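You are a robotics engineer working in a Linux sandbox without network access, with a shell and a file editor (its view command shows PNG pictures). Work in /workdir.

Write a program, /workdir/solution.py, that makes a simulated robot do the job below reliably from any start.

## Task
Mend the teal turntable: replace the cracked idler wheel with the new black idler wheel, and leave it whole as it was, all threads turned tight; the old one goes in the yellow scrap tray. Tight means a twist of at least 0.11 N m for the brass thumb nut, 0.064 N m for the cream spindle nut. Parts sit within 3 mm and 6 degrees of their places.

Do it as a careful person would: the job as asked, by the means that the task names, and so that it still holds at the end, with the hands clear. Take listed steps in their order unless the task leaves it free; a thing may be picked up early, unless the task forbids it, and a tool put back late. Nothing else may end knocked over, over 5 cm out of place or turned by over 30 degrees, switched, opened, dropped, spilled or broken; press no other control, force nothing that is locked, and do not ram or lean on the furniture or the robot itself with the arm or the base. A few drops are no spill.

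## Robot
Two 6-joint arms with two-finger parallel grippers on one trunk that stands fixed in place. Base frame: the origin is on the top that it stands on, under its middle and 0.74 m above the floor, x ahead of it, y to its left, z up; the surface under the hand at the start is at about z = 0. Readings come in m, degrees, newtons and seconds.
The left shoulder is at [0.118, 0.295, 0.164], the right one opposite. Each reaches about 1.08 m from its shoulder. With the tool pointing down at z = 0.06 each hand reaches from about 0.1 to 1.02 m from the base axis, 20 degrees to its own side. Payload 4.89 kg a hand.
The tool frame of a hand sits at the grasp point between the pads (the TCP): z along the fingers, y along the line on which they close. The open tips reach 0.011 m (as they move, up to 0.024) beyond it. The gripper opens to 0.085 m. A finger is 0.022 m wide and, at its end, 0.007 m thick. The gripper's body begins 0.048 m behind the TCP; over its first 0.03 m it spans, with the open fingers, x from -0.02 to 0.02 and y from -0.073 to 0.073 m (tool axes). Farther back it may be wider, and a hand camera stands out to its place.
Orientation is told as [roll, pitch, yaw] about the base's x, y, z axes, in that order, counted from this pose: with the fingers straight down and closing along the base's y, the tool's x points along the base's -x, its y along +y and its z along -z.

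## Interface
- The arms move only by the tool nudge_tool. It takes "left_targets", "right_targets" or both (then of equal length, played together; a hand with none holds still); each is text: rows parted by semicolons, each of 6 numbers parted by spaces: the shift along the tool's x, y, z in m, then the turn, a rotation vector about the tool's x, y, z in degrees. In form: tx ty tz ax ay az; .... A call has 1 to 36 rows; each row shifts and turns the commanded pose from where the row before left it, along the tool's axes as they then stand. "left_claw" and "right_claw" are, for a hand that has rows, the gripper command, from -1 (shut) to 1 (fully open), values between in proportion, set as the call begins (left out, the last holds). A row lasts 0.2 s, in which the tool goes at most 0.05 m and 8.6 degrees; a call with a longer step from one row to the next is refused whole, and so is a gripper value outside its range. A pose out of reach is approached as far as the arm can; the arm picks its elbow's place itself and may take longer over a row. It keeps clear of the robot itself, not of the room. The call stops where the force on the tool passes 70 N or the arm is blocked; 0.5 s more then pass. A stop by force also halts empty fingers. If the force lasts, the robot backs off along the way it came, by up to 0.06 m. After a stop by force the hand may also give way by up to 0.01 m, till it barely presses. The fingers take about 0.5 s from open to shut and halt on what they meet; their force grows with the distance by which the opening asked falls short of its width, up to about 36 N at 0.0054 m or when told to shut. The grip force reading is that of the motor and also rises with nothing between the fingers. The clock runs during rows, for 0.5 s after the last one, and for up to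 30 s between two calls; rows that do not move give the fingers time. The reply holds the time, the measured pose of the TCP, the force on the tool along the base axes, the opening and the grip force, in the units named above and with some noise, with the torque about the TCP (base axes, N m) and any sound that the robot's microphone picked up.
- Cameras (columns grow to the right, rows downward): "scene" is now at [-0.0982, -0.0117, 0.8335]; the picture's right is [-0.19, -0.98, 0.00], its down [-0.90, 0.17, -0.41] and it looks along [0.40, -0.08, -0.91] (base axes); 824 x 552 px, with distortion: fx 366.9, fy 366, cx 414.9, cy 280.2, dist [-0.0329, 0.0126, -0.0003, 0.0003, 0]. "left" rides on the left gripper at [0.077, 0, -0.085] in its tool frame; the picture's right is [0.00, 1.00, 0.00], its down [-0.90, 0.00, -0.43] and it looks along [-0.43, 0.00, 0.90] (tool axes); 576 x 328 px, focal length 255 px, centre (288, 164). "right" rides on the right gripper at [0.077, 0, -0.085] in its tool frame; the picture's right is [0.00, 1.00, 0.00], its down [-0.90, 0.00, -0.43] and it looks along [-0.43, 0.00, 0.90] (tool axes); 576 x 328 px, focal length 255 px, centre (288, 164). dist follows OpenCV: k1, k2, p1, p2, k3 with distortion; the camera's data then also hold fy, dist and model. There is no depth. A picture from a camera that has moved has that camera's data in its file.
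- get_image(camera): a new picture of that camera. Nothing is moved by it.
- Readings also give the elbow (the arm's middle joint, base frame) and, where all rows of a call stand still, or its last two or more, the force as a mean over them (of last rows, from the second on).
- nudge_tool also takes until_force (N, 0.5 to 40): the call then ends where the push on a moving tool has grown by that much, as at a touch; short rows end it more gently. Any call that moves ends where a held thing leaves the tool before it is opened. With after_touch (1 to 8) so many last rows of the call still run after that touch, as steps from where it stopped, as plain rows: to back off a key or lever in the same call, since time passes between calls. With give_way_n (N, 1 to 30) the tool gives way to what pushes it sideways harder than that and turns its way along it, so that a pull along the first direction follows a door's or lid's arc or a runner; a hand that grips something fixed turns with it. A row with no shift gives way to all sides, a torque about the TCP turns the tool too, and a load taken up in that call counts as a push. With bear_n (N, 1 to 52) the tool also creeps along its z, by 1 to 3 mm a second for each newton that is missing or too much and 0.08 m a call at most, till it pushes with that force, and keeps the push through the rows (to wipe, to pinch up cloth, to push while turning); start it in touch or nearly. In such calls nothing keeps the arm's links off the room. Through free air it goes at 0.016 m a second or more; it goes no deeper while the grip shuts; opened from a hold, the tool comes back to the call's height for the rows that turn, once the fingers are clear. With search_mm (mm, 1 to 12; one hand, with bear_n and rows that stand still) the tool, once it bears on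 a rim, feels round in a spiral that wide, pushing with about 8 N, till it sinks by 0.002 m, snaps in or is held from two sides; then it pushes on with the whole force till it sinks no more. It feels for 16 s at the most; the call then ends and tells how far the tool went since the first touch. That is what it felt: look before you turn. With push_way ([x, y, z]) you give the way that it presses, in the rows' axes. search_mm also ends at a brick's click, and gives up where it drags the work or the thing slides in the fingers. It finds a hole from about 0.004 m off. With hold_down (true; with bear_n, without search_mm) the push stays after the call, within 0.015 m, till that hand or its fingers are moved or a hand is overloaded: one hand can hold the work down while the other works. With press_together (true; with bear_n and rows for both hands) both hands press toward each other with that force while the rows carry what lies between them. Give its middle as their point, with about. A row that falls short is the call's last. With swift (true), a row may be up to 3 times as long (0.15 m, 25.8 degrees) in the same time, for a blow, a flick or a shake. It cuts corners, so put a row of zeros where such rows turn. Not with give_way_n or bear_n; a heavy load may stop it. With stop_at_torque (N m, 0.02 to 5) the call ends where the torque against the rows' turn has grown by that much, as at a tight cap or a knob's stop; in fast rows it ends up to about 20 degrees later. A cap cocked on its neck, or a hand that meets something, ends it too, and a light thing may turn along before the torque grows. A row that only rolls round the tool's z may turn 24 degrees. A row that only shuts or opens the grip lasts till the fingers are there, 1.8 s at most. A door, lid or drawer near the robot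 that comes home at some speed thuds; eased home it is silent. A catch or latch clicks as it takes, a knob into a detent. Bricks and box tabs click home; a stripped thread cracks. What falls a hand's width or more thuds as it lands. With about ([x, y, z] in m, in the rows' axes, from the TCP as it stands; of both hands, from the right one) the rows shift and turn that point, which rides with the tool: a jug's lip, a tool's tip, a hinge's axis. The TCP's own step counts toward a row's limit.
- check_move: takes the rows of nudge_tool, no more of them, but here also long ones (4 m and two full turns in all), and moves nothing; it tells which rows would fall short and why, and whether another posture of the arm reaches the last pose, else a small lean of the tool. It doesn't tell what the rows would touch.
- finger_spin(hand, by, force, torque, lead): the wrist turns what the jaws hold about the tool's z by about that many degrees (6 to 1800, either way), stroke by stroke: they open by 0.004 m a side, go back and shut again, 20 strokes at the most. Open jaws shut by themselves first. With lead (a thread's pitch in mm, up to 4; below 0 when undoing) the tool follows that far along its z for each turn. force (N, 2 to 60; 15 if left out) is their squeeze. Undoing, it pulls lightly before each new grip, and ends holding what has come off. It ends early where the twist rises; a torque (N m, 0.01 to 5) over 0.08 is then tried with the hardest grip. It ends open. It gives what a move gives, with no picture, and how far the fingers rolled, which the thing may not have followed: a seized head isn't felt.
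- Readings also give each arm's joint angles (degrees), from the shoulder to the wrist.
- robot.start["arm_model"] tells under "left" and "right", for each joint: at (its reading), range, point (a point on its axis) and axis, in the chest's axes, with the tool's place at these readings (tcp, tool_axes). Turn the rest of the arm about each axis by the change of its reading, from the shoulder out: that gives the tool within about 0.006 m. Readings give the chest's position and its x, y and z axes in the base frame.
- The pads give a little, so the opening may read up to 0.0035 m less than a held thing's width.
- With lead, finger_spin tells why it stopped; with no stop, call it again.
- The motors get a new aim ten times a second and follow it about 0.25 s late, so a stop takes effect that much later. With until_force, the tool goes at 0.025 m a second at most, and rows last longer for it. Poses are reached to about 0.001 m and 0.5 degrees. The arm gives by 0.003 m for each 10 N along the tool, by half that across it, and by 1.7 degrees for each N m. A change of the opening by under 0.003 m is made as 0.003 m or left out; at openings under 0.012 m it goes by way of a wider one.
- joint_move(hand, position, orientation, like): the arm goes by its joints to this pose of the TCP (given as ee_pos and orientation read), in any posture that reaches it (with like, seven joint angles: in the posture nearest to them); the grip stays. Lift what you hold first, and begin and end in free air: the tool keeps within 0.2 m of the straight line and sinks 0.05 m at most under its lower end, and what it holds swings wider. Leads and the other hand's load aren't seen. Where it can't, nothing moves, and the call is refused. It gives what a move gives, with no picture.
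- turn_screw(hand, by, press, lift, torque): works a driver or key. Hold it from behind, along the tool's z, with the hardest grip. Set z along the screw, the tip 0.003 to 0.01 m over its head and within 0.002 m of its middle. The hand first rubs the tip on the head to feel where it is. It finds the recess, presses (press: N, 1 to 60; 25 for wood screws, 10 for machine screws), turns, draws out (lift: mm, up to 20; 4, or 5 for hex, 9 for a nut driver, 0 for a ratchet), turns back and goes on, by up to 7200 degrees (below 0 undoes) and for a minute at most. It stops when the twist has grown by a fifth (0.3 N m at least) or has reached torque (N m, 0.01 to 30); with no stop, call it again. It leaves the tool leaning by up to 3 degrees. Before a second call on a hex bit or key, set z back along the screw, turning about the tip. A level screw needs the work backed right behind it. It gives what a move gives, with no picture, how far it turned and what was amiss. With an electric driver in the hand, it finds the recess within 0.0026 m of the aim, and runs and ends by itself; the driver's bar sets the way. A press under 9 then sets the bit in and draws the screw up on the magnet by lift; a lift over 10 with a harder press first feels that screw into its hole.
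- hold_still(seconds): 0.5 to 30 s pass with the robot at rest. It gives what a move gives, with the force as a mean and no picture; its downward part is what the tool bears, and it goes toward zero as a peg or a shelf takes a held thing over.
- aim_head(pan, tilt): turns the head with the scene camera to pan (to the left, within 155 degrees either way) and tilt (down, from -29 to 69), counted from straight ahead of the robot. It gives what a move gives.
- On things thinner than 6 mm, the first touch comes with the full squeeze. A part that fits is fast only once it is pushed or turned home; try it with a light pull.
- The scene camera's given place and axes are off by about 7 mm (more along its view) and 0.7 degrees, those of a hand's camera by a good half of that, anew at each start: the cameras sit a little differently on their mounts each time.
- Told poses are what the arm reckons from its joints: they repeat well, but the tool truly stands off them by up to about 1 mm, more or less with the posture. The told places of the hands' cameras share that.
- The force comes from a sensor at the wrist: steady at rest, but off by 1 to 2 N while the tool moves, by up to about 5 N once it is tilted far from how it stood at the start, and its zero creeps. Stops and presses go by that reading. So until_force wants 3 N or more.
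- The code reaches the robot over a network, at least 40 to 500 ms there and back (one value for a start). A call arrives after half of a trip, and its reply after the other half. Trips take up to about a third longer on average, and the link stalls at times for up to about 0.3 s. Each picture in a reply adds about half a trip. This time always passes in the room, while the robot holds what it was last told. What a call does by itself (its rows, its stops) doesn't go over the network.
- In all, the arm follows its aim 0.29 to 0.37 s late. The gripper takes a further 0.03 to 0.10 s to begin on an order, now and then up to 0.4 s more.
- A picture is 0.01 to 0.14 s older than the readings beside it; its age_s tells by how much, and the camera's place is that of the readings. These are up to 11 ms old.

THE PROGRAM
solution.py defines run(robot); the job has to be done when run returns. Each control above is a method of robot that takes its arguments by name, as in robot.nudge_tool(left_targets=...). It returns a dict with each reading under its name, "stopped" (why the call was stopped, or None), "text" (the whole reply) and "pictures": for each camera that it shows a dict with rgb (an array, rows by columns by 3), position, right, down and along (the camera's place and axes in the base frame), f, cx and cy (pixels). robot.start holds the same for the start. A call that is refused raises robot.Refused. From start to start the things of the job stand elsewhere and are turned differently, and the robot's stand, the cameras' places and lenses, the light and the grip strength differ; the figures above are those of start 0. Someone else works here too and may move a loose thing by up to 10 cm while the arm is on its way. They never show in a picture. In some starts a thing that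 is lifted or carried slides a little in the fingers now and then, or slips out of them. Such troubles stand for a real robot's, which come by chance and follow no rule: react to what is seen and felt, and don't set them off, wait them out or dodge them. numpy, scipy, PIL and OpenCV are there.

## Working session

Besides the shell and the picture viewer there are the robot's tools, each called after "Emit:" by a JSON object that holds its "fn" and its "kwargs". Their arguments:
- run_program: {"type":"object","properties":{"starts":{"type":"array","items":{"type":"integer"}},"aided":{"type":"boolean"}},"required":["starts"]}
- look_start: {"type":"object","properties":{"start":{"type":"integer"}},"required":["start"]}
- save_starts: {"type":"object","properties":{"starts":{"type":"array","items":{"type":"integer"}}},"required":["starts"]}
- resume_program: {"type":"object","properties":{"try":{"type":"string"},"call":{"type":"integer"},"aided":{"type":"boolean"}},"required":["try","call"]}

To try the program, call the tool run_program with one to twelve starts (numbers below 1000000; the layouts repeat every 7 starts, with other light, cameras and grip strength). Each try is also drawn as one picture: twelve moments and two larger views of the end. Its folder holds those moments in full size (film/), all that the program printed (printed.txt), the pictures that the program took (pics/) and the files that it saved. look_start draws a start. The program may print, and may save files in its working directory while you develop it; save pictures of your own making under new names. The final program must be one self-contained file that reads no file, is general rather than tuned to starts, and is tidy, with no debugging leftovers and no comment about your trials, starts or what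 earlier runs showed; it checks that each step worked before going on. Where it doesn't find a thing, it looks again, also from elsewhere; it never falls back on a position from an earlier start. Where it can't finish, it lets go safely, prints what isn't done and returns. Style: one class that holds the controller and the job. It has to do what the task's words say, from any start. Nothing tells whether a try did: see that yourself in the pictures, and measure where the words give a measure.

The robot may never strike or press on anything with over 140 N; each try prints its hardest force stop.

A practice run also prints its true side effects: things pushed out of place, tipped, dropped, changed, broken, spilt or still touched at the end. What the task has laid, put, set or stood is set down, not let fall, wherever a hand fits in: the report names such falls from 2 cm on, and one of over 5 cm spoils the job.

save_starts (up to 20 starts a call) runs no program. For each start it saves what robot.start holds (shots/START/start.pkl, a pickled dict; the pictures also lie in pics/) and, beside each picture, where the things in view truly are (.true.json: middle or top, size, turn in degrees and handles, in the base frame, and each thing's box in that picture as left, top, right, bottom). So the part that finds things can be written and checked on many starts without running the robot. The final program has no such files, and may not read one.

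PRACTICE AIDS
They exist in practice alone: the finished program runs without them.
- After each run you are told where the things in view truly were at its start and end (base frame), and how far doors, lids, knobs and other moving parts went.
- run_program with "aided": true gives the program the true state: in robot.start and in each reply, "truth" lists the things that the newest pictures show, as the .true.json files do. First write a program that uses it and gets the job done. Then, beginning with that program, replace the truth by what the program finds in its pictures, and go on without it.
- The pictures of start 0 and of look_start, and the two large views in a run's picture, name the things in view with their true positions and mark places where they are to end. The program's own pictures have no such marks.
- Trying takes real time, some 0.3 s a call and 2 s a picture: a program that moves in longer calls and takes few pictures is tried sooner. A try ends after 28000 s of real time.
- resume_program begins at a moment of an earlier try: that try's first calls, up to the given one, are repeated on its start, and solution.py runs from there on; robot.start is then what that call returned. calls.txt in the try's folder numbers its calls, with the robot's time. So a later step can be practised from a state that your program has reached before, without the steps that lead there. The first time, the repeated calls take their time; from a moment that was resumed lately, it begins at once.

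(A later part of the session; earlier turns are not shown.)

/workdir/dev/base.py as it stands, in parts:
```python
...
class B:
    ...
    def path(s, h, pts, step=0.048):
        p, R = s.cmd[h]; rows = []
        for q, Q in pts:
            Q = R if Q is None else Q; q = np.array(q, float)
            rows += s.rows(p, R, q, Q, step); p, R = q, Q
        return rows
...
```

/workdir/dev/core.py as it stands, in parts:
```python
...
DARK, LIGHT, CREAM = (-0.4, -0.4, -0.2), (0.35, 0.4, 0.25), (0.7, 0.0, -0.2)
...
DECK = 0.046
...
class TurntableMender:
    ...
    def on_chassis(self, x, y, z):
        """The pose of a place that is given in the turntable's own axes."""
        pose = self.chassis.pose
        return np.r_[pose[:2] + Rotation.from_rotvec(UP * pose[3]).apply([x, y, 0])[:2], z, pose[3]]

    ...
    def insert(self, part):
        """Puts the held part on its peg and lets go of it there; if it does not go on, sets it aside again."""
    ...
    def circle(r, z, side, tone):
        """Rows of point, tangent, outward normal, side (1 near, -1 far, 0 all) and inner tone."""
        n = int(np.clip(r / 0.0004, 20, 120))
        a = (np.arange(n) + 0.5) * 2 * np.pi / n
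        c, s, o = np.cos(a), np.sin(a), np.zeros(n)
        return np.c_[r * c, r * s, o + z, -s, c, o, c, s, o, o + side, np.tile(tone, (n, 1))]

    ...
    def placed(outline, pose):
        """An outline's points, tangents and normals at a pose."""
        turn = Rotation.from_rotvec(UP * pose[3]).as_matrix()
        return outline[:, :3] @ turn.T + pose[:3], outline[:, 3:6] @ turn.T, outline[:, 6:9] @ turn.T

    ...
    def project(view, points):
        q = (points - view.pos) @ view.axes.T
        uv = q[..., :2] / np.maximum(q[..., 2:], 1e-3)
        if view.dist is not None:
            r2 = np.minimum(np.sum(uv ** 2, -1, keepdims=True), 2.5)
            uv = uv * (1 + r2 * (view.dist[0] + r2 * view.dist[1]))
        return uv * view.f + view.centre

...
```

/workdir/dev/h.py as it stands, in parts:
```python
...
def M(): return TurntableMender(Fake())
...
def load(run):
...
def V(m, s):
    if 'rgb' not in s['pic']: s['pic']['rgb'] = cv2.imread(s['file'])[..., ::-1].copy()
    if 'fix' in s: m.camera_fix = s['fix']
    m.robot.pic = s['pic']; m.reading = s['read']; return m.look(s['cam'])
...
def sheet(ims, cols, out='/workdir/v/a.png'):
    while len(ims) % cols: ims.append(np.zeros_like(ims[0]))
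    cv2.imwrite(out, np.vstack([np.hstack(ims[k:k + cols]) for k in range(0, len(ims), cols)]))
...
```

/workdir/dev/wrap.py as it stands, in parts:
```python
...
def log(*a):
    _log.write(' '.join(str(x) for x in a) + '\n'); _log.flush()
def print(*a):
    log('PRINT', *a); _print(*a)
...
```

```bash
cd /workdir; cat dev/wrap.py; cat dev/h.py; cat dev/ed.py; cat dev/faults.py; cat dev/x_head.py; ls runs/019_start510 runs/019_start510/pics | head -120
```

```text
# ---------------------------------------------------------------- development wrapper
import pickle, time, traceback, sys
_t0 = time.time(); _log = open('log.txt', 'w'); _print = print
def log(*a):
    _log.write(' '.join(str(x) for x in a) + '\n'); _log.flush()
def print(*a):
    log('PRINT', *a); _print(*a)
def mm(x): return '[' + ' '.join('%.1f' % v for v in np.asarray(x) * 1000) + ']'
def who(skip=('feel_down', 'play', 'go', 'shift', 'nudge_tool', 'look', 'fit', 'get_image', '<lambda>', 'run', '<module>', 'call')):
    f = sys._getframe(1); out = []
    while f and len(out) < 3:
        if f.f_code.co_name not in skip: out.append(f.f_code.co_name)
        if f.f_code.co_name == 'run': break
        f = f.f_back
    return '<'.join(out)
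class Spy:
    def __init__(s, robot): s.r = robot; s.start = dict(robot.start); s.Refused = robot.Refused; s.n = 0; s.shots = []; s.truth = []
    def __getattr__(s, name):
        def call(**k):
            r = getattr(s.r, name)(**k); s.n += 1
            if name == 'get_image':
                s.truth = r.get('truth', []); cam = k['camera']
                s.shots.append(dict(tag=who(), n=s.n, cam=cam, pic={a: b for a, b in r['pictures'][cam].items() if a != 'rgb'}, truth=s.truth, fix=s.m.camera_fix.copy(),
                    held=s.m.held and (s.m.held.name, s.m.held.pose.copy()), read={a: b for a, b in s.m.reading.items() if a not in ('pictures', 'text', 'truth', 'arm_model')}))
                log('%d  pic %d' % (s.n, len(s.shots) - 1), who())
            elif 'left_ee_pos' in r:
                extra = [l[:70] for l in r['text'].split('\n') if not l.startswith(('right', 'left_', 'chest', 'head', 'time_s', 'left joints'))]
                log('%d t%.0f' % (s.n, r['time_s']), who(), mm(r['left_ee_pos']), *r['left_orientation'], 'j%.0f' % r['left_joint angles'][-1], 'F', *['%.1f' % v for v in r.get('left_mean force', r['left_ft_force'])], 'T', r['left_torque'][2], 'o%.1f' % (r['left_opening'] * 1000), '%.0f' % r['left_grip_force'], *extra)
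            return r
        return call
class Dev(TurntableMender):
    quiet = False
    def spot(s, view, thing, *a, **k):
        s.quiet = True; f = super().spot(view, thing, *a, **k); s.quiet = False
        log('     spot', thing.name, a[1], [mm(p[:3]) for p in f[:3]]); return f
    def fit(s, views, outline, pose, spread, *a, **k):
        p, q = super().fit(views, outline, pose, spread, *a, **k)
        if not s.quiet: log('     fit', who(), mm(p[:3]), 'moved', mm((p - pose)[:3]), np.round(np.degrees(p[3:]), 1), 'q%.2f' % q, mm(s.camera_fix) if k.get('calibrate') else '')
        return p, q
    def locate(s, thing):
        super().locate(thing)
        t = [t for t in s.robot.truth if t['name'].split()[-2:] == thing.name.split()[-2:] or t['name'].endswith(thing.name)]
        log('     LOCATED', thing.name, mm(thing.pose[:3]), 'fitted' if thing.fitted else '', 'off seat ' + mm((thing.pose - s.seat(thing))[:3]) if thing.fitted else '', [(x.get('centre', x.get('top'))[:2], x.get('foot_top_z'), x.get('tilt')) for x in t])
    def take_off(s, part): log('=== OFF', part.name, '(real %.0f s)' % (time.time() - _t0)); super().take_off(part)
    def put_on(s, part): log('=== ON', part.name, '(real %.0f s)' % (time.time() - _t0)); super().put_on(part)
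    def choose_parking(s):
        super().choose_parking(); log('     parking', [mm(p.parking[:2]) for p in (s.platter, s.spindle_nut, s.ring)])
def run(robot):
    spy = Spy(robot); m = spy.m = Dev(spy)
    try: m.run()
    except Exception: print(traceback.format_exc())
    pickle.dump(spy.shots, open('shots.pkl', 'wb'))
"""offline harness round core.py"""
import sys, pickle, json, glob, time, numpy as np, cv2
from types import SimpleNamespace
sys.path.insert(0, '/workdir/dev')
from core import *
np.set_printoptions(suppress=True, linewidth=220)
START = pickle.load(open('/workdir/shots/0/start.pkl', 'rb'))
class Fake:
    Refused = KeyError
    def __init__(s): s.start = START
    def get_image(s, camera): return {'pictures': {camera: s.pic}}
def M(): return TurntableMender(Fake())
_c = {}
def load(run):
    if run not in _c:
        S = pickle.load(open(f'/workdir/runs/{run}/shots.pkl', 'rb'))
        if S and 'rgb' not in S[0]['pic']:
            fs = [f for f in sorted(glob.glob(f'/workdir/runs/{run}/pics/*.png'), key=lambda f: int(f.split('/')[-1].split('_')[0]))]
            fs = fs[len(fs) - len(S):]
            for s, f in zip(S, fs): s['file'] = f
        _c[run] = S
    return _c[run]
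def V(m, s):
    if 'rgb' not in s['pic']: s['pic']['rgb'] = cv2.imread(s['file'])[..., ::-1].copy()
    if 'fix' in s: m.camera_fix = s['fix']
    m.robot.pic = s['pic']; m.reading = s['read']; return m.look(s['cam'])
def T(s, key, i=0):
    t = [t for t in s['truth'] if key in t['name'] and 'foot_top_z' in t][i]; return np.array([*t['centre'][:2], t['foot_top_z'][0], np.radians(t['yaw'])])
def draw(v, view, outline, pose, half=50, size=400):
    p, t, n = v.placed(outline, pose); c = np.round(v.project(view, p).mean(0)); sc = size / (2 * half)
    im = cv2.resize(cv2.getRectSubPix(np.clip(view.rgb[..., ::-1], 0, 255).astype(np.uint8), (2 * half, 2 * half), (c[0] + .5, c[1] + .5)), (size, size), interpolation=cv2.INTER_CUBIC)
    used, uv, across, trust = v.edges(view, outline, pose, 1.5)
    for q, u, w in zip(v.project(view, p[used]), uv, trust):
        good = np.linalg.norm(q - u) < .8 and w > .3
        cv2.circle(im, tuple(np.round(((q - c + half - .5) * sc - .5) * 8).astype(int)), 10, (0, 255, 0) if good else (255, 0, 255), -1, cv2.LINE_AA, 3)
    return cv2.rotate(im, cv2.ROTATE_180) if view.tool is not None else im
def sheet(ims, cols, out='/workdir/v/a.png'):
    while len(ims) % cols: ims.append(np.zeros_like(ims[0]))
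    cv2.imwrite(out, np.vstack([np.hstack(ims[k:k + cols]) for k in range(0, len(ims), cols)]))
def calib(run):
    m = M(); sh = [s for s in load(run) if s['tag'] == 'calib']; views = [V(m, s) for s in sh]
    p = T(sh[0], 'platter'); p[2] = 0.052
    m.fit(views, m.mat, p, [.02, .02, 0, 0], 16, True); return m
class Ed:
    def __init__(s, f='/workdir/dev/core.py'): s.f = f; s.s = open(f).read()
    def rep(s, a, b):
        assert s.s.count(a) == 1, (s.s.count(a), a); s.s = s.s.replace(a, b)
    def between(s, a, b, new):
        assert s.s.count(a) == 1, (s.s.count(a), a)
        i = s.s.index(a); j = s.s.index(b, i + 1); s.s = s.s[:i] + new + s.s[j:]
    def save(s): open(s.f, 'w').write(s.s)

class Faulty(Dev):
    def setup(s):
        s.rng = np.random.default_rng(int(abs(s.robot.start['pictures']['scene']['position'][0]) * 1e7) % 100000)
        names = ['off_brass', 'off_platter', 'tray', 'new_wheel', 'ins_wheel', 'take_bar', 'take_nut', 'ins_nut', 'ins_platter', 'ins_ring', 'drop_nut', 'drop_ring', 'drop_bar', 'take_platter']
        s.todo = {n for n in names if s.rng.random() < 0.42}; log('PRINT faults', sorted(s.todo))
    def fire(s, name, lo=0.04, hi=0.09):
        if name not in s.todo: return None
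        s.todo.remove(name); a = s.rng.uniform(0, 6.283); d = np.array([np.cos(a), np.sin(a), 0, 0]) * s.rng.uniform(lo, hi)
        log('PRINT FAULT', name, mm(d[:2])); return d
    def move_all(s, d):
        s.chassis.pose = s.chassis.pose + d
        for p in (s.spindle_nut, s.ring, s.platter, *s.thumb_nuts, s.bar, s.old_wheel, s.new_wheel):
            if p.pose is not None and p is not s.held and p.pose[2] > 0.04: p.pose = p.pose + d
    def take(s, part):
        if part.fitted:
            d = s.fire({'brass thumb nut': 'off_brass', 'platter': 'off_platter'}.get(part.name), 0.03, 0.06)
            if d is not None: s.move_all(d)
        else:
            d = s.fire({'black idler wheel': 'new_wheel', 'blue keeper bar': 'take_bar', 'brass thumb nut': 'take_nut', 'platter': 'take_platter'}.get(part.name), 0.03, 0.05 if part.on_deck else 0.08)
            if d is not None: part.pose = part.pose + d
        super().take(part)
    def locate(s, thing):
        super().locate(thing)
        if thing is s.tray and s.held:
            d = s.fire('tray')
            if d is not None: s.tray.pose = s.tray.pose + d
    def check_hold(s, part):
        super().check_hold(part)
    def locate_seat(s, part):
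        v = super().locate_seat(part)
        if s.held or part is s.platter and not part.fitted and s.thumb_nuts[1].tight:
            d = s.fire({'black idler wheel': 'ins_wheel', 'brass thumb nut': 'ins_nut', 'platter': 'ins_platter', 'red centre ring': 'ins_ring'}.get(part.name), 0.02, 0.05)
            if d is not None: s.move_all(d)
        return v
    def rise(s, height):
        p = s.held
        if p and p.parking is not None and np.linalg.norm(p.pose[:2] - p.parking[:2]) < 0.03 and s.fire({'brass thumb nut': 'drop_nut', 'red centre ring': 'drop_ring', 'blue keeper bar': 'drop_bar'}.get(p.name)) is not None:
            s.shift(UP * 0.035); s.play([STILL] * 2, opening=p.width + 0.006)
        super().rise(height)
def run(robot):
    spy = Spy(robot); m = spy.m = Faulty(spy); m.setup()
    try: m.run()
    except Exception: print(traceback.format_exc())
    pickle.dump(spy.shots, open('shots.pkl', 'wb'))
import numpy as np
class X:
    def __init__(s, robot): s.robot = robot; s.r = robot.start; s.f = open('log.txt', 'w')
    def log(s, *a): s.f.write(' '.join(str(x) for x in a) + '\n'); s.f.flush()
    def note(s, tag):
        r = s.r
        extra = [l for l in r['text'].split('\n') if not l.startswith(('right', 'left_', 'chest', 'head', 'time_s', 'left joints'))]
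        s.log('t%.0f' % r['time_s'], tag, 'z%.1f' % (r['left_ee_pos'][2] * 1000), 'j%.1f' % s.j, 'F', *r['left_ft_force'], 'T', r['left_torque'][2], 'o%.1f' % (r['left_opening'] * 1000), r['left_grip_force'], *extra)
    @property
    def j(s): return s.r['left_joint angles'][-1]
    def rows(s, rows, tag='', opening=None, **k):
        if opening is not None: k['left_claw'] = float(np.clip(2 * opening / 0.0853 - 1, -1, 1))
        s.r = s.robot.nudge_tool(left_targets='; '.join(' '.join('%.6f' % v for v in r) for r in rows), **k); s.note(tag)
    def turn(s, deg, rate=24, lead=0.001, still=0, **k):
        n = int(np.ceil(abs(deg) / rate)); s.rows([[0, 0, lead * deg / 360 / n, 0, 0, deg / n]] * n + [[0] * 6] * still, 'turn %.0f' % deg, **k)
    def regrip(s, w, width):
        d = s.j - w; n = max(1, int(np.ceil(abs(d) / 24)))
        s.rows([[0] * 6] + [[0, 0, 0, 0, 0, d / n]] * n, 'wind', opening=width + 0.008); s.rows([[0] * 6] * 2, 'grip', opening=0)
    def truth(s, key):
        r = s.robot.get_image(camera='left'); s.log('   yaw', s.r['left_orientation'][2], [(t['centre'], t['yaw']) for t in r['truth'] if key in t['name']])
    def spin(s, **k): s.r = s.robot.finger_spin(hand='left', **k); s.note('spin %s' % k)
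runs/019_start510:
calls.txt
film
film.png
log.txt
pics
printed.txt
shots.pkl
solution.py

runs/019_start510/pics:
000_left.json
000_left.png
000_right.json
000_right.png
000_scene.json
000_scene.png
004_left.json
004_left.png
005_scene.json
005_scene.png
008_left.json
008_left.png
010_left.json
010_left.png
012_left.json
012_left.png
015_left.json
015_left.png
017_left.json
017_left.png
019_left.json
019_left.png
022_left.json
022_left.png
024_left.json
024_left.png
071_left.json
071_left.png
078_left.json
078_left.png
081_left.json
081_left.png
083_left.json
083_left.png
085_left.json
085_left.png
098_left.json
098_left.png
105_left.json
105_left.png
108_left.json
108_left.png
110_left.json
110_left.png
112_left.json
112_left.png
125_left.json
125_left.png
132_left.json
132_left.png
134_left.json
134_left.png
137_left.json
137_left.png
139_left.json
139_left.png
179_left.json
179_left.png
186_left.json
186_left.png
188_left.json
188_left.png
190_left.json
190_left.png
192_left.json
192_left.png
229_left.json
229_left.png
236_left.json
236_left.png
238_left.json
238_left.png
240_left.json
240_left.png
242_left.json
242_left.png
253_left.json
253_left.png
259_left.json
259_left.png
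261_left.json
261_left.png
264_left.json
264_left.png
266_left.json
266_left.png
276_left.json
276_left.png
278_left.json
278_left.png
280_left.json
280_left.png
283_left.json
283_left.png
285_left.json
285_left.png
287_left.json
287_left.png
293_left.json
293_left.png
295_left.json
295_left.png
297_left.json
297_left.png
299_left.json
299_left.png
302_left.json
302_left.png
304_left.json
```

```bash
cd /workdir; awk '/=== ON blue/{f=1} f' runs/019_start510/log.txt | cut -c1-210 | head -120
```

```text
=== ON blue keeper bar (real 1124 s)
286 t558 travel<locate<locate [283.1 139.5 161.7] 0.2 0.1 -5.0 j25 F 0.0 0.2 -0.4 T 0.01 o57.5 0
287  pic 58 locate<locate<put_on
     spot blue keeper bar 0.012 ['[282.3 139.3 47.1]']
288 t560 travel<two_views<locate [282.8 139.5 161.5] 0.0 -0.4 -95.5 j-66 F 0.0 0.7 -0.6 T 0.03 o57.5 0
289  pic 59 two_views<locate<locate
     fit measure<locate<locate [282.9 139.0 45.7] moved [0.5 -0.3 -1.3] [-95.2] q1.00 
     fit measure<locate<locate [282.8 139.1 46.0] moved [-0.0 0.1 0.0] [-95.2] q1.00 
     LOCATED blue keeper bar [282.8 139.1 46.0]   []
290 t561 travel<straddle<take [282.5 138.5 162.6] 0.0 0.1 -95.0 j-65 F 0.1 0.3 -0.6 T 0.03 o27.5 0
291 t565 approach<straddle<take [282.4 138.7 82.0] -0.1 0.1 -95.0 j-65 F 0.2 0.1 -0.4 T 0.04 o27.5 0
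292 t567 approach<straddle<take [282.9 139.4 79.3] 0.0 0.1 -95.5 j-66 F 0.4 0.3 -0.4 T 0.04 o27.5 0
293 t568 straddle<take<put_on [283.2 139.3 71.8] 0.0 0.1 -95.5 j-66 F 0.1 0.3 0.0 T 0.04 o27.5 0
294 t570 grip<take<put_on [283.1 139.3 71.8] 0.0 0.1 -95.5 j-66 F 0.2 0.4 0.1 T 0.03 o16.0 39
295 t571 lift<take<put_on [282.7 139.7 83.3] 0.0 0.1 -95.5 j-66 F 0.3 -0.1 -1.2 T 0.01 o16.0 39
296 t572 rise<lift<take [281.9 139.2 162.5] 0.0 0.1 -95.5 j-66 F 0.3 0.3 -0.8 T 0.01 o16.0 39
297 t575 travel<two_views<locate_seat [140.5 106.5 161.4] 0.1 0.0 -4.8 j46 F 0.6 0.6 -0.8 T 0.03 o16.0 39
298  pic 60 two_views<locate_seat<lower_home
299 t577 travel<two_views<locate_seat [140.1 105.7 162.2] 0.0 0.1 -95.0 j-44 F -0.1 0.5 -0.8 T 0.04 o0.0 31 stopped in row 6 (left hand): the held thing left the tool; the comman
PRINT Trying again: the blue keeper bar slipped out of the fingers.
300 t578 rise<recover<put_on [140.1 105.7 162.1] -0.1 0.1 -94.9 j-44 F -0.1 0.4 -0.8 T 0.04 o0.0 31
301 t580 travel<locate<locate [140.1 105.7 162.0] 0.1 -0.1 -5.3 j46 F 0.1 0.6 -0.5 T 0.01 o58.0 0
302  pic 61 locate<locate<put_on
     spot blue keeper bar 0.012 []
     spot blue keeper bar 0.1377 ['[187.0 110.2 46.2]', '[174.9 115.1 66.8]']
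303 t586 travel<two_views<locate [186.7 110.3 161.8] 0.0 0.0 5.9 j50 F 0.1 0.2 -0.9 T 0.02 o58.0 0
304  pic 62 two_views<locate<locate
305 t588 travel<two_views<locate [186.6 110.5 162.4] -0.1 0.0 -84.2 j-40 F 0.0 -0.1 -0.6 T 0.02 o58.0 0
306  pic 63 two_views<locate<locate
     fit measure<locate<locate [187.3 110.6 46.1] moved [0.4 0.5 -0.1] [-83.9] q1.00 
     fit measure<locate<locate [187.4 110.6 46.0] moved [0.0 -0.0 0.0] [-83.9] q1.00 
     LOCATED blue keeper bar [187.4 110.6 46.0]   []
307 t589 travel<straddle<take [187.6 110.4 161.5] -0.1 0.0 -83.6 j-40 F 0.0 0.1 -0.6 T 0.02 o28.0 0
308 t591 approach<straddle<take [188.7 109.8 147.2] 0.0 -0.1 -83.6 j-40 F 0.5 0.1 0.5 T 0.04 o28.0 0 stopped in row 5 (left hand): the force on the tool changed by as much
PRINT Trying again: the fingers touched something before they were round the blue keeper bar.
309 t592 rise<recover<put_on [187.8 110.3 162.4] -0.1 0.0 -83.6 j-40 F -0.1 0.2 -1.1 T 0.01 o28.0 0
310 t594 travel<locate<locate [187.7 110.4 162.2] 0.0 -0.1 6.1 j50 F 0.3 0.2 -0.7 T 0.03 o58.0 0
311  pic 64 locate<locate<put_on
     spot blue keeper bar 0.012 ['[186.9 110.5 46.8]']
312 t596 travel<two_views<locate [186.7 110.6 161.3] -0.1 0.0 -84.3 j-40 F 0.3 0.8 -0.4 T 0.02 o58.0 0
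313  pic 65 two_views<locate<locate
     fit measure<locate<locate [187.3 110.6 45.8] moved [0.4 0.1 -1.0] [-84.1] q0.99 
     fit measure<locate<locate [187.2 110.6 46.0] moved [-0.0 0.0 0.0] [-84.1] q1.00 
     LOCATED blue keeper bar [187.2 110.6 46.0]   []
314 t598 travel<straddle<take [186.7 110.4 162.4] -0.1 0.0 -84.3 j-40 F 0.3 0.3 -0.2 T 0.04 o28.0 0
315 t600 approach<straddle<take [187.8 110.8 147.2] 0.0 -0.1 -84.3 j-40 F 0.8 0.0 1.4 T 0.03 o28.0 0 stopped in row 5 (left hand): the force on the tool changed by as much
PRINT Trying again: the fingers touched something before they were round the blue keeper bar.
316 t601 rise<recover<put_on [186.8 111.2 161.7] 0.1 -0.1 -84.3 j-40 F 0.4 0.1 -1.0 T 0.03 o28.0 0
317 t603 travel<locate<locate [187.1 110.2 162.0] 0.2 -0.3 6.1 j50 F 0.1 0.1 -0.5 T 0.05 o58.0 0
318  pic 66 locate<locate<put_on
     spot blue keeper bar 0.012 ['[187.2 110.7 46.5]']
319 t605 travel<two_views<locate [187.5 110.4 162.5] -0.1 -0.1 -84.1 j-40 F -0.1 0.6 -0.8 T 0.01 o58.0 0
320  pic 67 two_views<locate<locate
     fit measure<locate<locate [187.3 110.7 46.2] moved [0.1 -0.1 -0.3] [-84.] q0.99 
     fit measure<locate<locate [187.4 110.6 46.0] moved [0.1 -0.1 0.0] [-84.] q0.98 
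     LOCATED blue keeper bar [187.4 110.6 46.0]   []
321 t606 travel<straddle<take [187.4 111.5 161.4] -0.1 -0.1 -84.1 j-40 F -0.2 0.3 -0.6 T 0.02 o28.0 0
322 t608 approach<straddle<take [187.6 111.0 147.2] 0.1 -0.2 -84.1 j-40 F 1.1 0.6 0.9 T 0.02 o28.0 1 stopped in row 5 (left hand): the force on the tool changed by as much
PRINT Trying again: the fingers touched something before they were round the blue keeper bar.
323 t609 rise<recover<put_on [187.3 111.2 162.1] -0.1 -0.1 -84.1 j-40 F 0.3 0.4 -0.8 T 0.01 o28.0 0
324 t611 travel<locate<locate [187.3 110.3 161.8] -0.1 0.1 6.1 j50 F 0.0 0.5 -1.0 T 0.02 o58.0 0
325  pic 68 locate<locate<put_on
     spot blue keeper bar 0.012 ['[187.2 110.8 46.7]']
326 t614 travel<two_views<locate [187.2 110.9 161.6] 0.1 0.1 -84.1 j-40 F 0.1 0.2 -0.3 T 0.04 o58.0 0
327  pic 69 two_views<locate<locate
     fit measure<locate<locate [187.4 110.7 46.2] moved [0.2 -0.1 -0.5] [-84.] q1.00 
     fit measure<locate<locate [187.4 110.6 46.0] moved [0.1 -0.1 0.0] [-84.] q1.00 
     LOCATED blue keeper bar [187.4 110.6 46.0]   []
328 t615 travel<straddle<take [187.3 110.9 162.7] 0.1 0.1 -84.1 j-40 F 0.3 0.5 -0.5 T 0.02 o28.0 0
329 t617 approach<straddle<take [187.3 109.9 147.4] 0.2 0.0 -84.1 j-40 F 0.0 0.8 1.1 T 0.04 o28.0 0 stopped in row 6 (left hand): the force on the tool changed by as much
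PRINT Trying again: the fingers touched something before they were round the blue keeper bar.
330 t618 rise<recover<put_on [187.5 109.9 161.2] 0.1 0.1 -84.1 j-40 F 0.6 0.7 -0.8 T 0.02 o28.0 0
331 t620 travel<locate<locate [187.3 111.4 162.4] -0.4 0.0 6.1 j50 F 0.5 0.0 -0.8 T 0.02 o58.0 0
332  pic 70 locate<locate<put_on
     spot blue keeper bar 0.012 ['[187.1 110.7 46.4]']
333 t622 travel<two_views<locate [187.3 110.1 162.4] 0.0 0.3 -83.8 j-40 F 0.5 0.8 -0.9 T 0.05 o58.0 0
334  pic 71 two_views<locate<locate
     fit measure<locate<locate [187.2 110.6 46.2] moved [0.1 -0.0 -0.2] [-83.9] q1.00 
     fit measure<locate<locate [187.3 110.6 46.0] moved [0.0 -0.0 0.0] [-84.] q0.99 
     LOCATED blue keeper bar [187.3 110.6 46.0]   []
335 t624 travel<straddle<take [187.1 110.6 161.9] -0.1 -0.1 -83.8 j-40 F 0.9 0.5 -0.8 T 0.04 o28.0 0
336 t626 approach<straddle<take [187.9 110.9 147.4] 0.0 -0.2 -83.8 j-40 F 0.9 0.4 0.0 T 0.04 o28.0 0 stopped in row 5 (left hand): the force on the tool changed by as much
PRINT Trying again: the fingers touched something before they were round the blue keeper bar.
337 t627 rise<recover<put_on [187.2 110.7 161.5] -0.2 -0.2 -83.8 j-40 F 0.3 0.4 -0.5 T 0.01 o28.0 0
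338 t629 travel<locate<locate [187.1 110.8 161.9] 0.1 0.1 6.1 j50 F 0.5 0.4 -0.6 T 0.02 o58.0 0
339  pic 72 locate<locate<put_on
     spot blue keeper bar 0.012 ['[187.1 110.7 46.6]']
340 t631 travel<two_views<locate [187.2 110.6 163.0] 0.0 0.2 -84.5 j-40 F 0.5 0.1 -0.8 T 0.01 o58.0 0
341  pic 73 two_views<locate<locate
     fit measure<locate<locate [187.2 110.7 46.4] moved [0.1 -0.0 -0.2] [-84.1] q1.00 
     fit measure<locate<locate [187.2 110.7 46.0] moved [0.1 -0.0 0.0] [-84.] q0.99 
     LOCATED blue keeper bar [187.2 110.7 46.0]   []
342 t632 travel<straddle<take [187.2 110.8 161.7] -0.1 -0.3 -83.9 j-40 F 0.3 0.3 -0.7 T 0.01 o28.0 0
343 t634 approach<straddle<take [188.3 110.6 147.3] 0.0 -0.3 -83.9 j-40 F 0.2 0.1 0.4 T 0.04 o28.0 1 stopped in row 5 (left hand): the force on the tool changed by as much
PRINT Trying again: the fingers touched something before they were round the blue keeper bar.
344 t635 rise<recover<put_on [187.1 110.9 161.8] -0.1 -0.3 -83.9 j-40 F 0.5 0.4 -0.9 T 0.02 o28.0 0
345 t637 travel<locate<locate [187.2 110.9 161.7] 0.0 -0.4 5.9 j50 F 0.2 0.1 -1.4 T 0.02 o58.0 0
346  pic 74 locate<locate<put_on
     spot blue keeper bar 0.012 ['[187.1 110.8 46.4]']
347 t639 travel<two_views<locate [187.2 110.7 162.3] -0.2 0.1 -84.2 j-40 F 0.3 0.5 -0.8 T 0.02 o58.0 0
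348  pic 75 two_views<locate<locate
     fit measure<locate<locate [187.3 110.7 45.9] moved [0.2 -0.1 -0.5] [-84.1] q1.00 
     fit measure<locate<locate [187.2 110.7 46.0] moved [-0.0 0.0 0.0] [-84.1] q1.00 
     LOCATED blue keeper bar [187.2 110.7 46.0]   []
349 t641 travel<straddle<take [187.3 110.7 162.2] -0.2 0.1 -84.1 j-40 F 0.2 0.6 -1.0 T 0.02 o28.0 0
350 t643 approach<straddle<take [188.1 110.4 147.4] -0.1 0.1 -84.1 j-40 F 0.4 0.1 0.9 T 0.02 o28.0 1 stopped in row 5 (left hand): the force on the tool changed by as much
PRINT Trying again: the fingers touched something before they were round the blue keeper bar.
351 t644 rise<recover<put_on [187.2 110.4 162.0] -0.2 0.1 -84.1 j-40 F 0.0 0.2 -1.2 T 0.02 o28.0 0
352 t646 travel<locate<locate [187.2 110.6 161.7] 0.1 0.0 6.1 j50 F 0.0 0.4 -1.0 T 0.03 o58.0 0
353  pic 76 locate<locate<put_on
     spot blue keeper bar 0.012 ['[187.0 110.7 46.6]']
354 t648 travel<two_views<locate [187.1 110.5 162.5] 0.2 0.1 -84.3 j-40 F 0.3 0.4 -0.8 T 0.03 o58.0 0
355  pic 77 two_views<locate<locate
     fit measure<locate<locate [187.3 110.7 45.7] moved [0.3 0.0 -0.8] [-84.1] q1.00 
     fit measure<locate<locate [187.3 110.7 46.0] moved [-0.0 0.1 0.0] [-84.1] q1.00 
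     LOCATED blue keeper bar [187.3 110.7 46.0]   []
356 t649 travel<straddle<take [187.3 111.4 161.7] 0.1 -0.4 -83.7 j-40 F 0.4 0.7 -0.6 T 0.03 o28.0 0
357 t651 approach<straddle<take [188.0 111.4 147.3] 0.2 -0.5 -83.7 j-40 F 0.8 0.3 0.5 T 0.04 o28.0 0 stopped in row 5 (left hand): the force on the tool changed by as much
PRINT Trying again: the fingers touched something before they were round the blue keeper bar.
358 t652 rise<recover<put_on [187.1 111.2 161.8] 0.1 -0.4 -83.7 j-40 F 0.1 0.9 -1.2 T 0.03 o28.0 0
```

View /workdir/runs/019_start510/film.png

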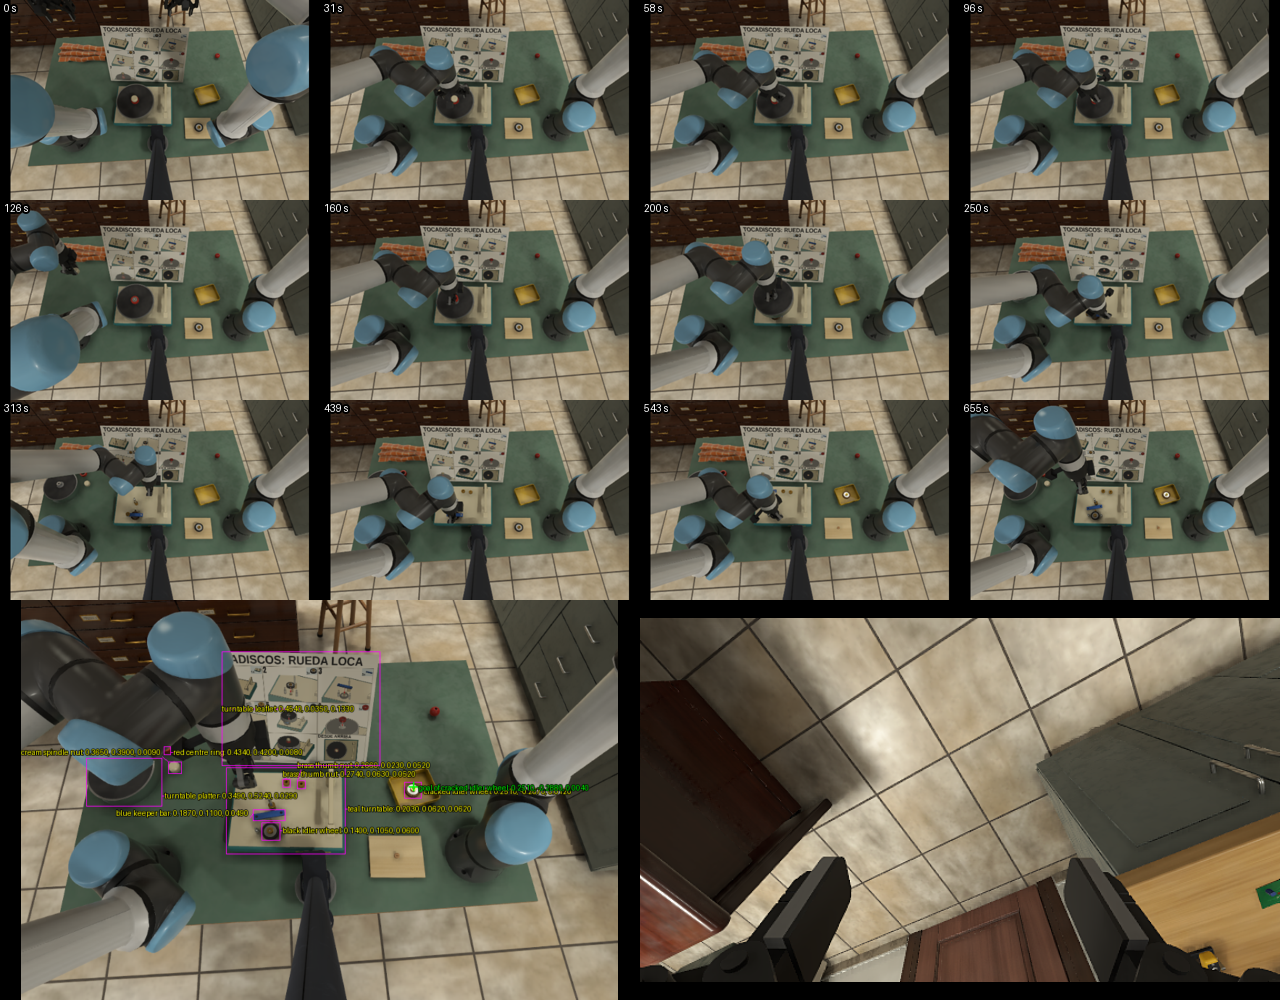

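```bash
cd /workdir; cat > /tmp/a.py <<'E'
import sys; sys.path.insert(0,'/workdir/dev')
from h import *
S=load('019_start510'); m=M()
ims=[]
for i in (60,61,62,63):
    v=V(m,S[i]); ims.append(cv2.resize(cv2.rotate(np.clip(v.rgb[...,::-1],0,255).astype(np.uint8),cv2.ROTATE_180),None,fx=1.5,fy=1.5))
sheet(ims,2)
E
python3 /tmp/a.py; grep -h "slipped" runs/01[4-9]*/log.txt | sort | uniq -c
```

```text
      2 PRINT Trying again: the blue keeper bar slipped out of the fingers.
      4 PRINT Trying again: the brass thumb nut slipped out of the fingers.
      4 PRINT Trying again: the platter slipped out of the fingers.
      4 PRINT Trying again: the red centre ring slipped out of the fingers.
```

View /workdir/v/a.png

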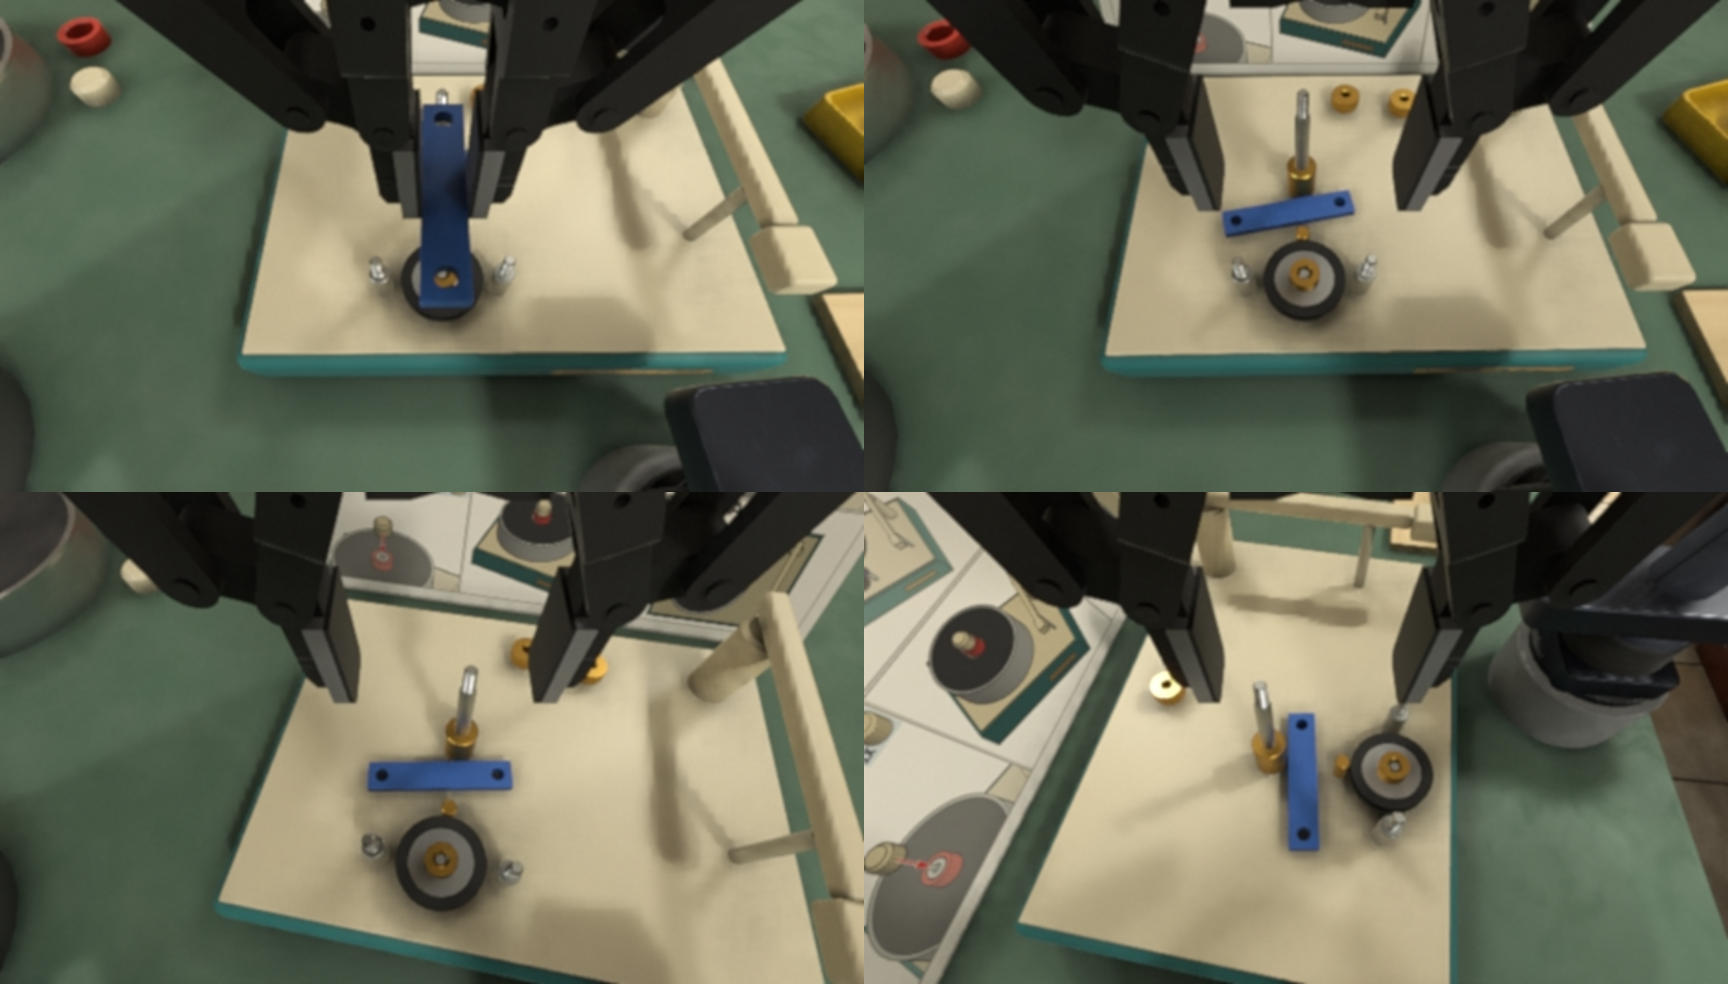

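```bash
cd /workdir; grep -n "fit locate_seat" runs/019_start510/log.txt | tail -2; cat > /tmp/a.py <<'E'
import sys; sys.path.insert(0,'/workdir/dev')
from h import *
import re
S=load('019_start510'); m=M()
l=[x for x in open('/workdir/runs/019_start510/log.txt') if 'fit locate_seat' in x][-1]
n=[float(v) for v in re.findall(r'-?\d+\.\d*',l)]
m.chassis.pose=np.array([n[0]/1e3,n[1]/1e3,0,np.radians(n[6])]); print(m.chassis.pose)
FIT=[(0,0,0.003,0.123),(0,0,0.008,0.066),(0,-0.041,0.004,0.064),(0.032,-0.0668,0.004,0.085),(-0.032,-0.0668,0.004,0.085),
 (0.14,0.065,0.012,0.11),(0.135,-0.02,0.003,0.1),(0.135,-0.07,0.012,0.11)]
ims=[]
for i in (61,63,58,59):
    v=V(m,S[i]); im=cv2.resize(np.clip(v.rgb[...,::-1],0,255).astype(np.uint8),None,fx=1.6,fy=1.6,interpolation=cv2.INTER_CUBIC)
    for x,y,r,z in FIT:
        for zz,c in ((z,(0,0,255)),(DECK,(255,0,0))):
            p=m.placed(m.circle(r,0,0,DARK),m.on_chassis(x,y,zz))[0]
            for q in m.project(v,p): cv2.circle(im,tuple(np.round((q+.5)*1.6-.5).astype(int)),0,c,-1)
    ims.append(cv2.rotate(im,cv2.ROTATE_180))
sheet(ims,2)
E
python3 /tmp/a.py
```

```text
376:     fit locate_seat<lower_home<insert [206.3 100.4 1.3] moved [0.2 -0.3 0.2] [-94.9] q0.90 
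388:     fit locate_seat<locate<locate [206.4 100.7 0.6] moved [0.0 0.2 -0.7] [-95.] q0.91 
[ 0.2064      0.1007      0.         -1.65806279]
```

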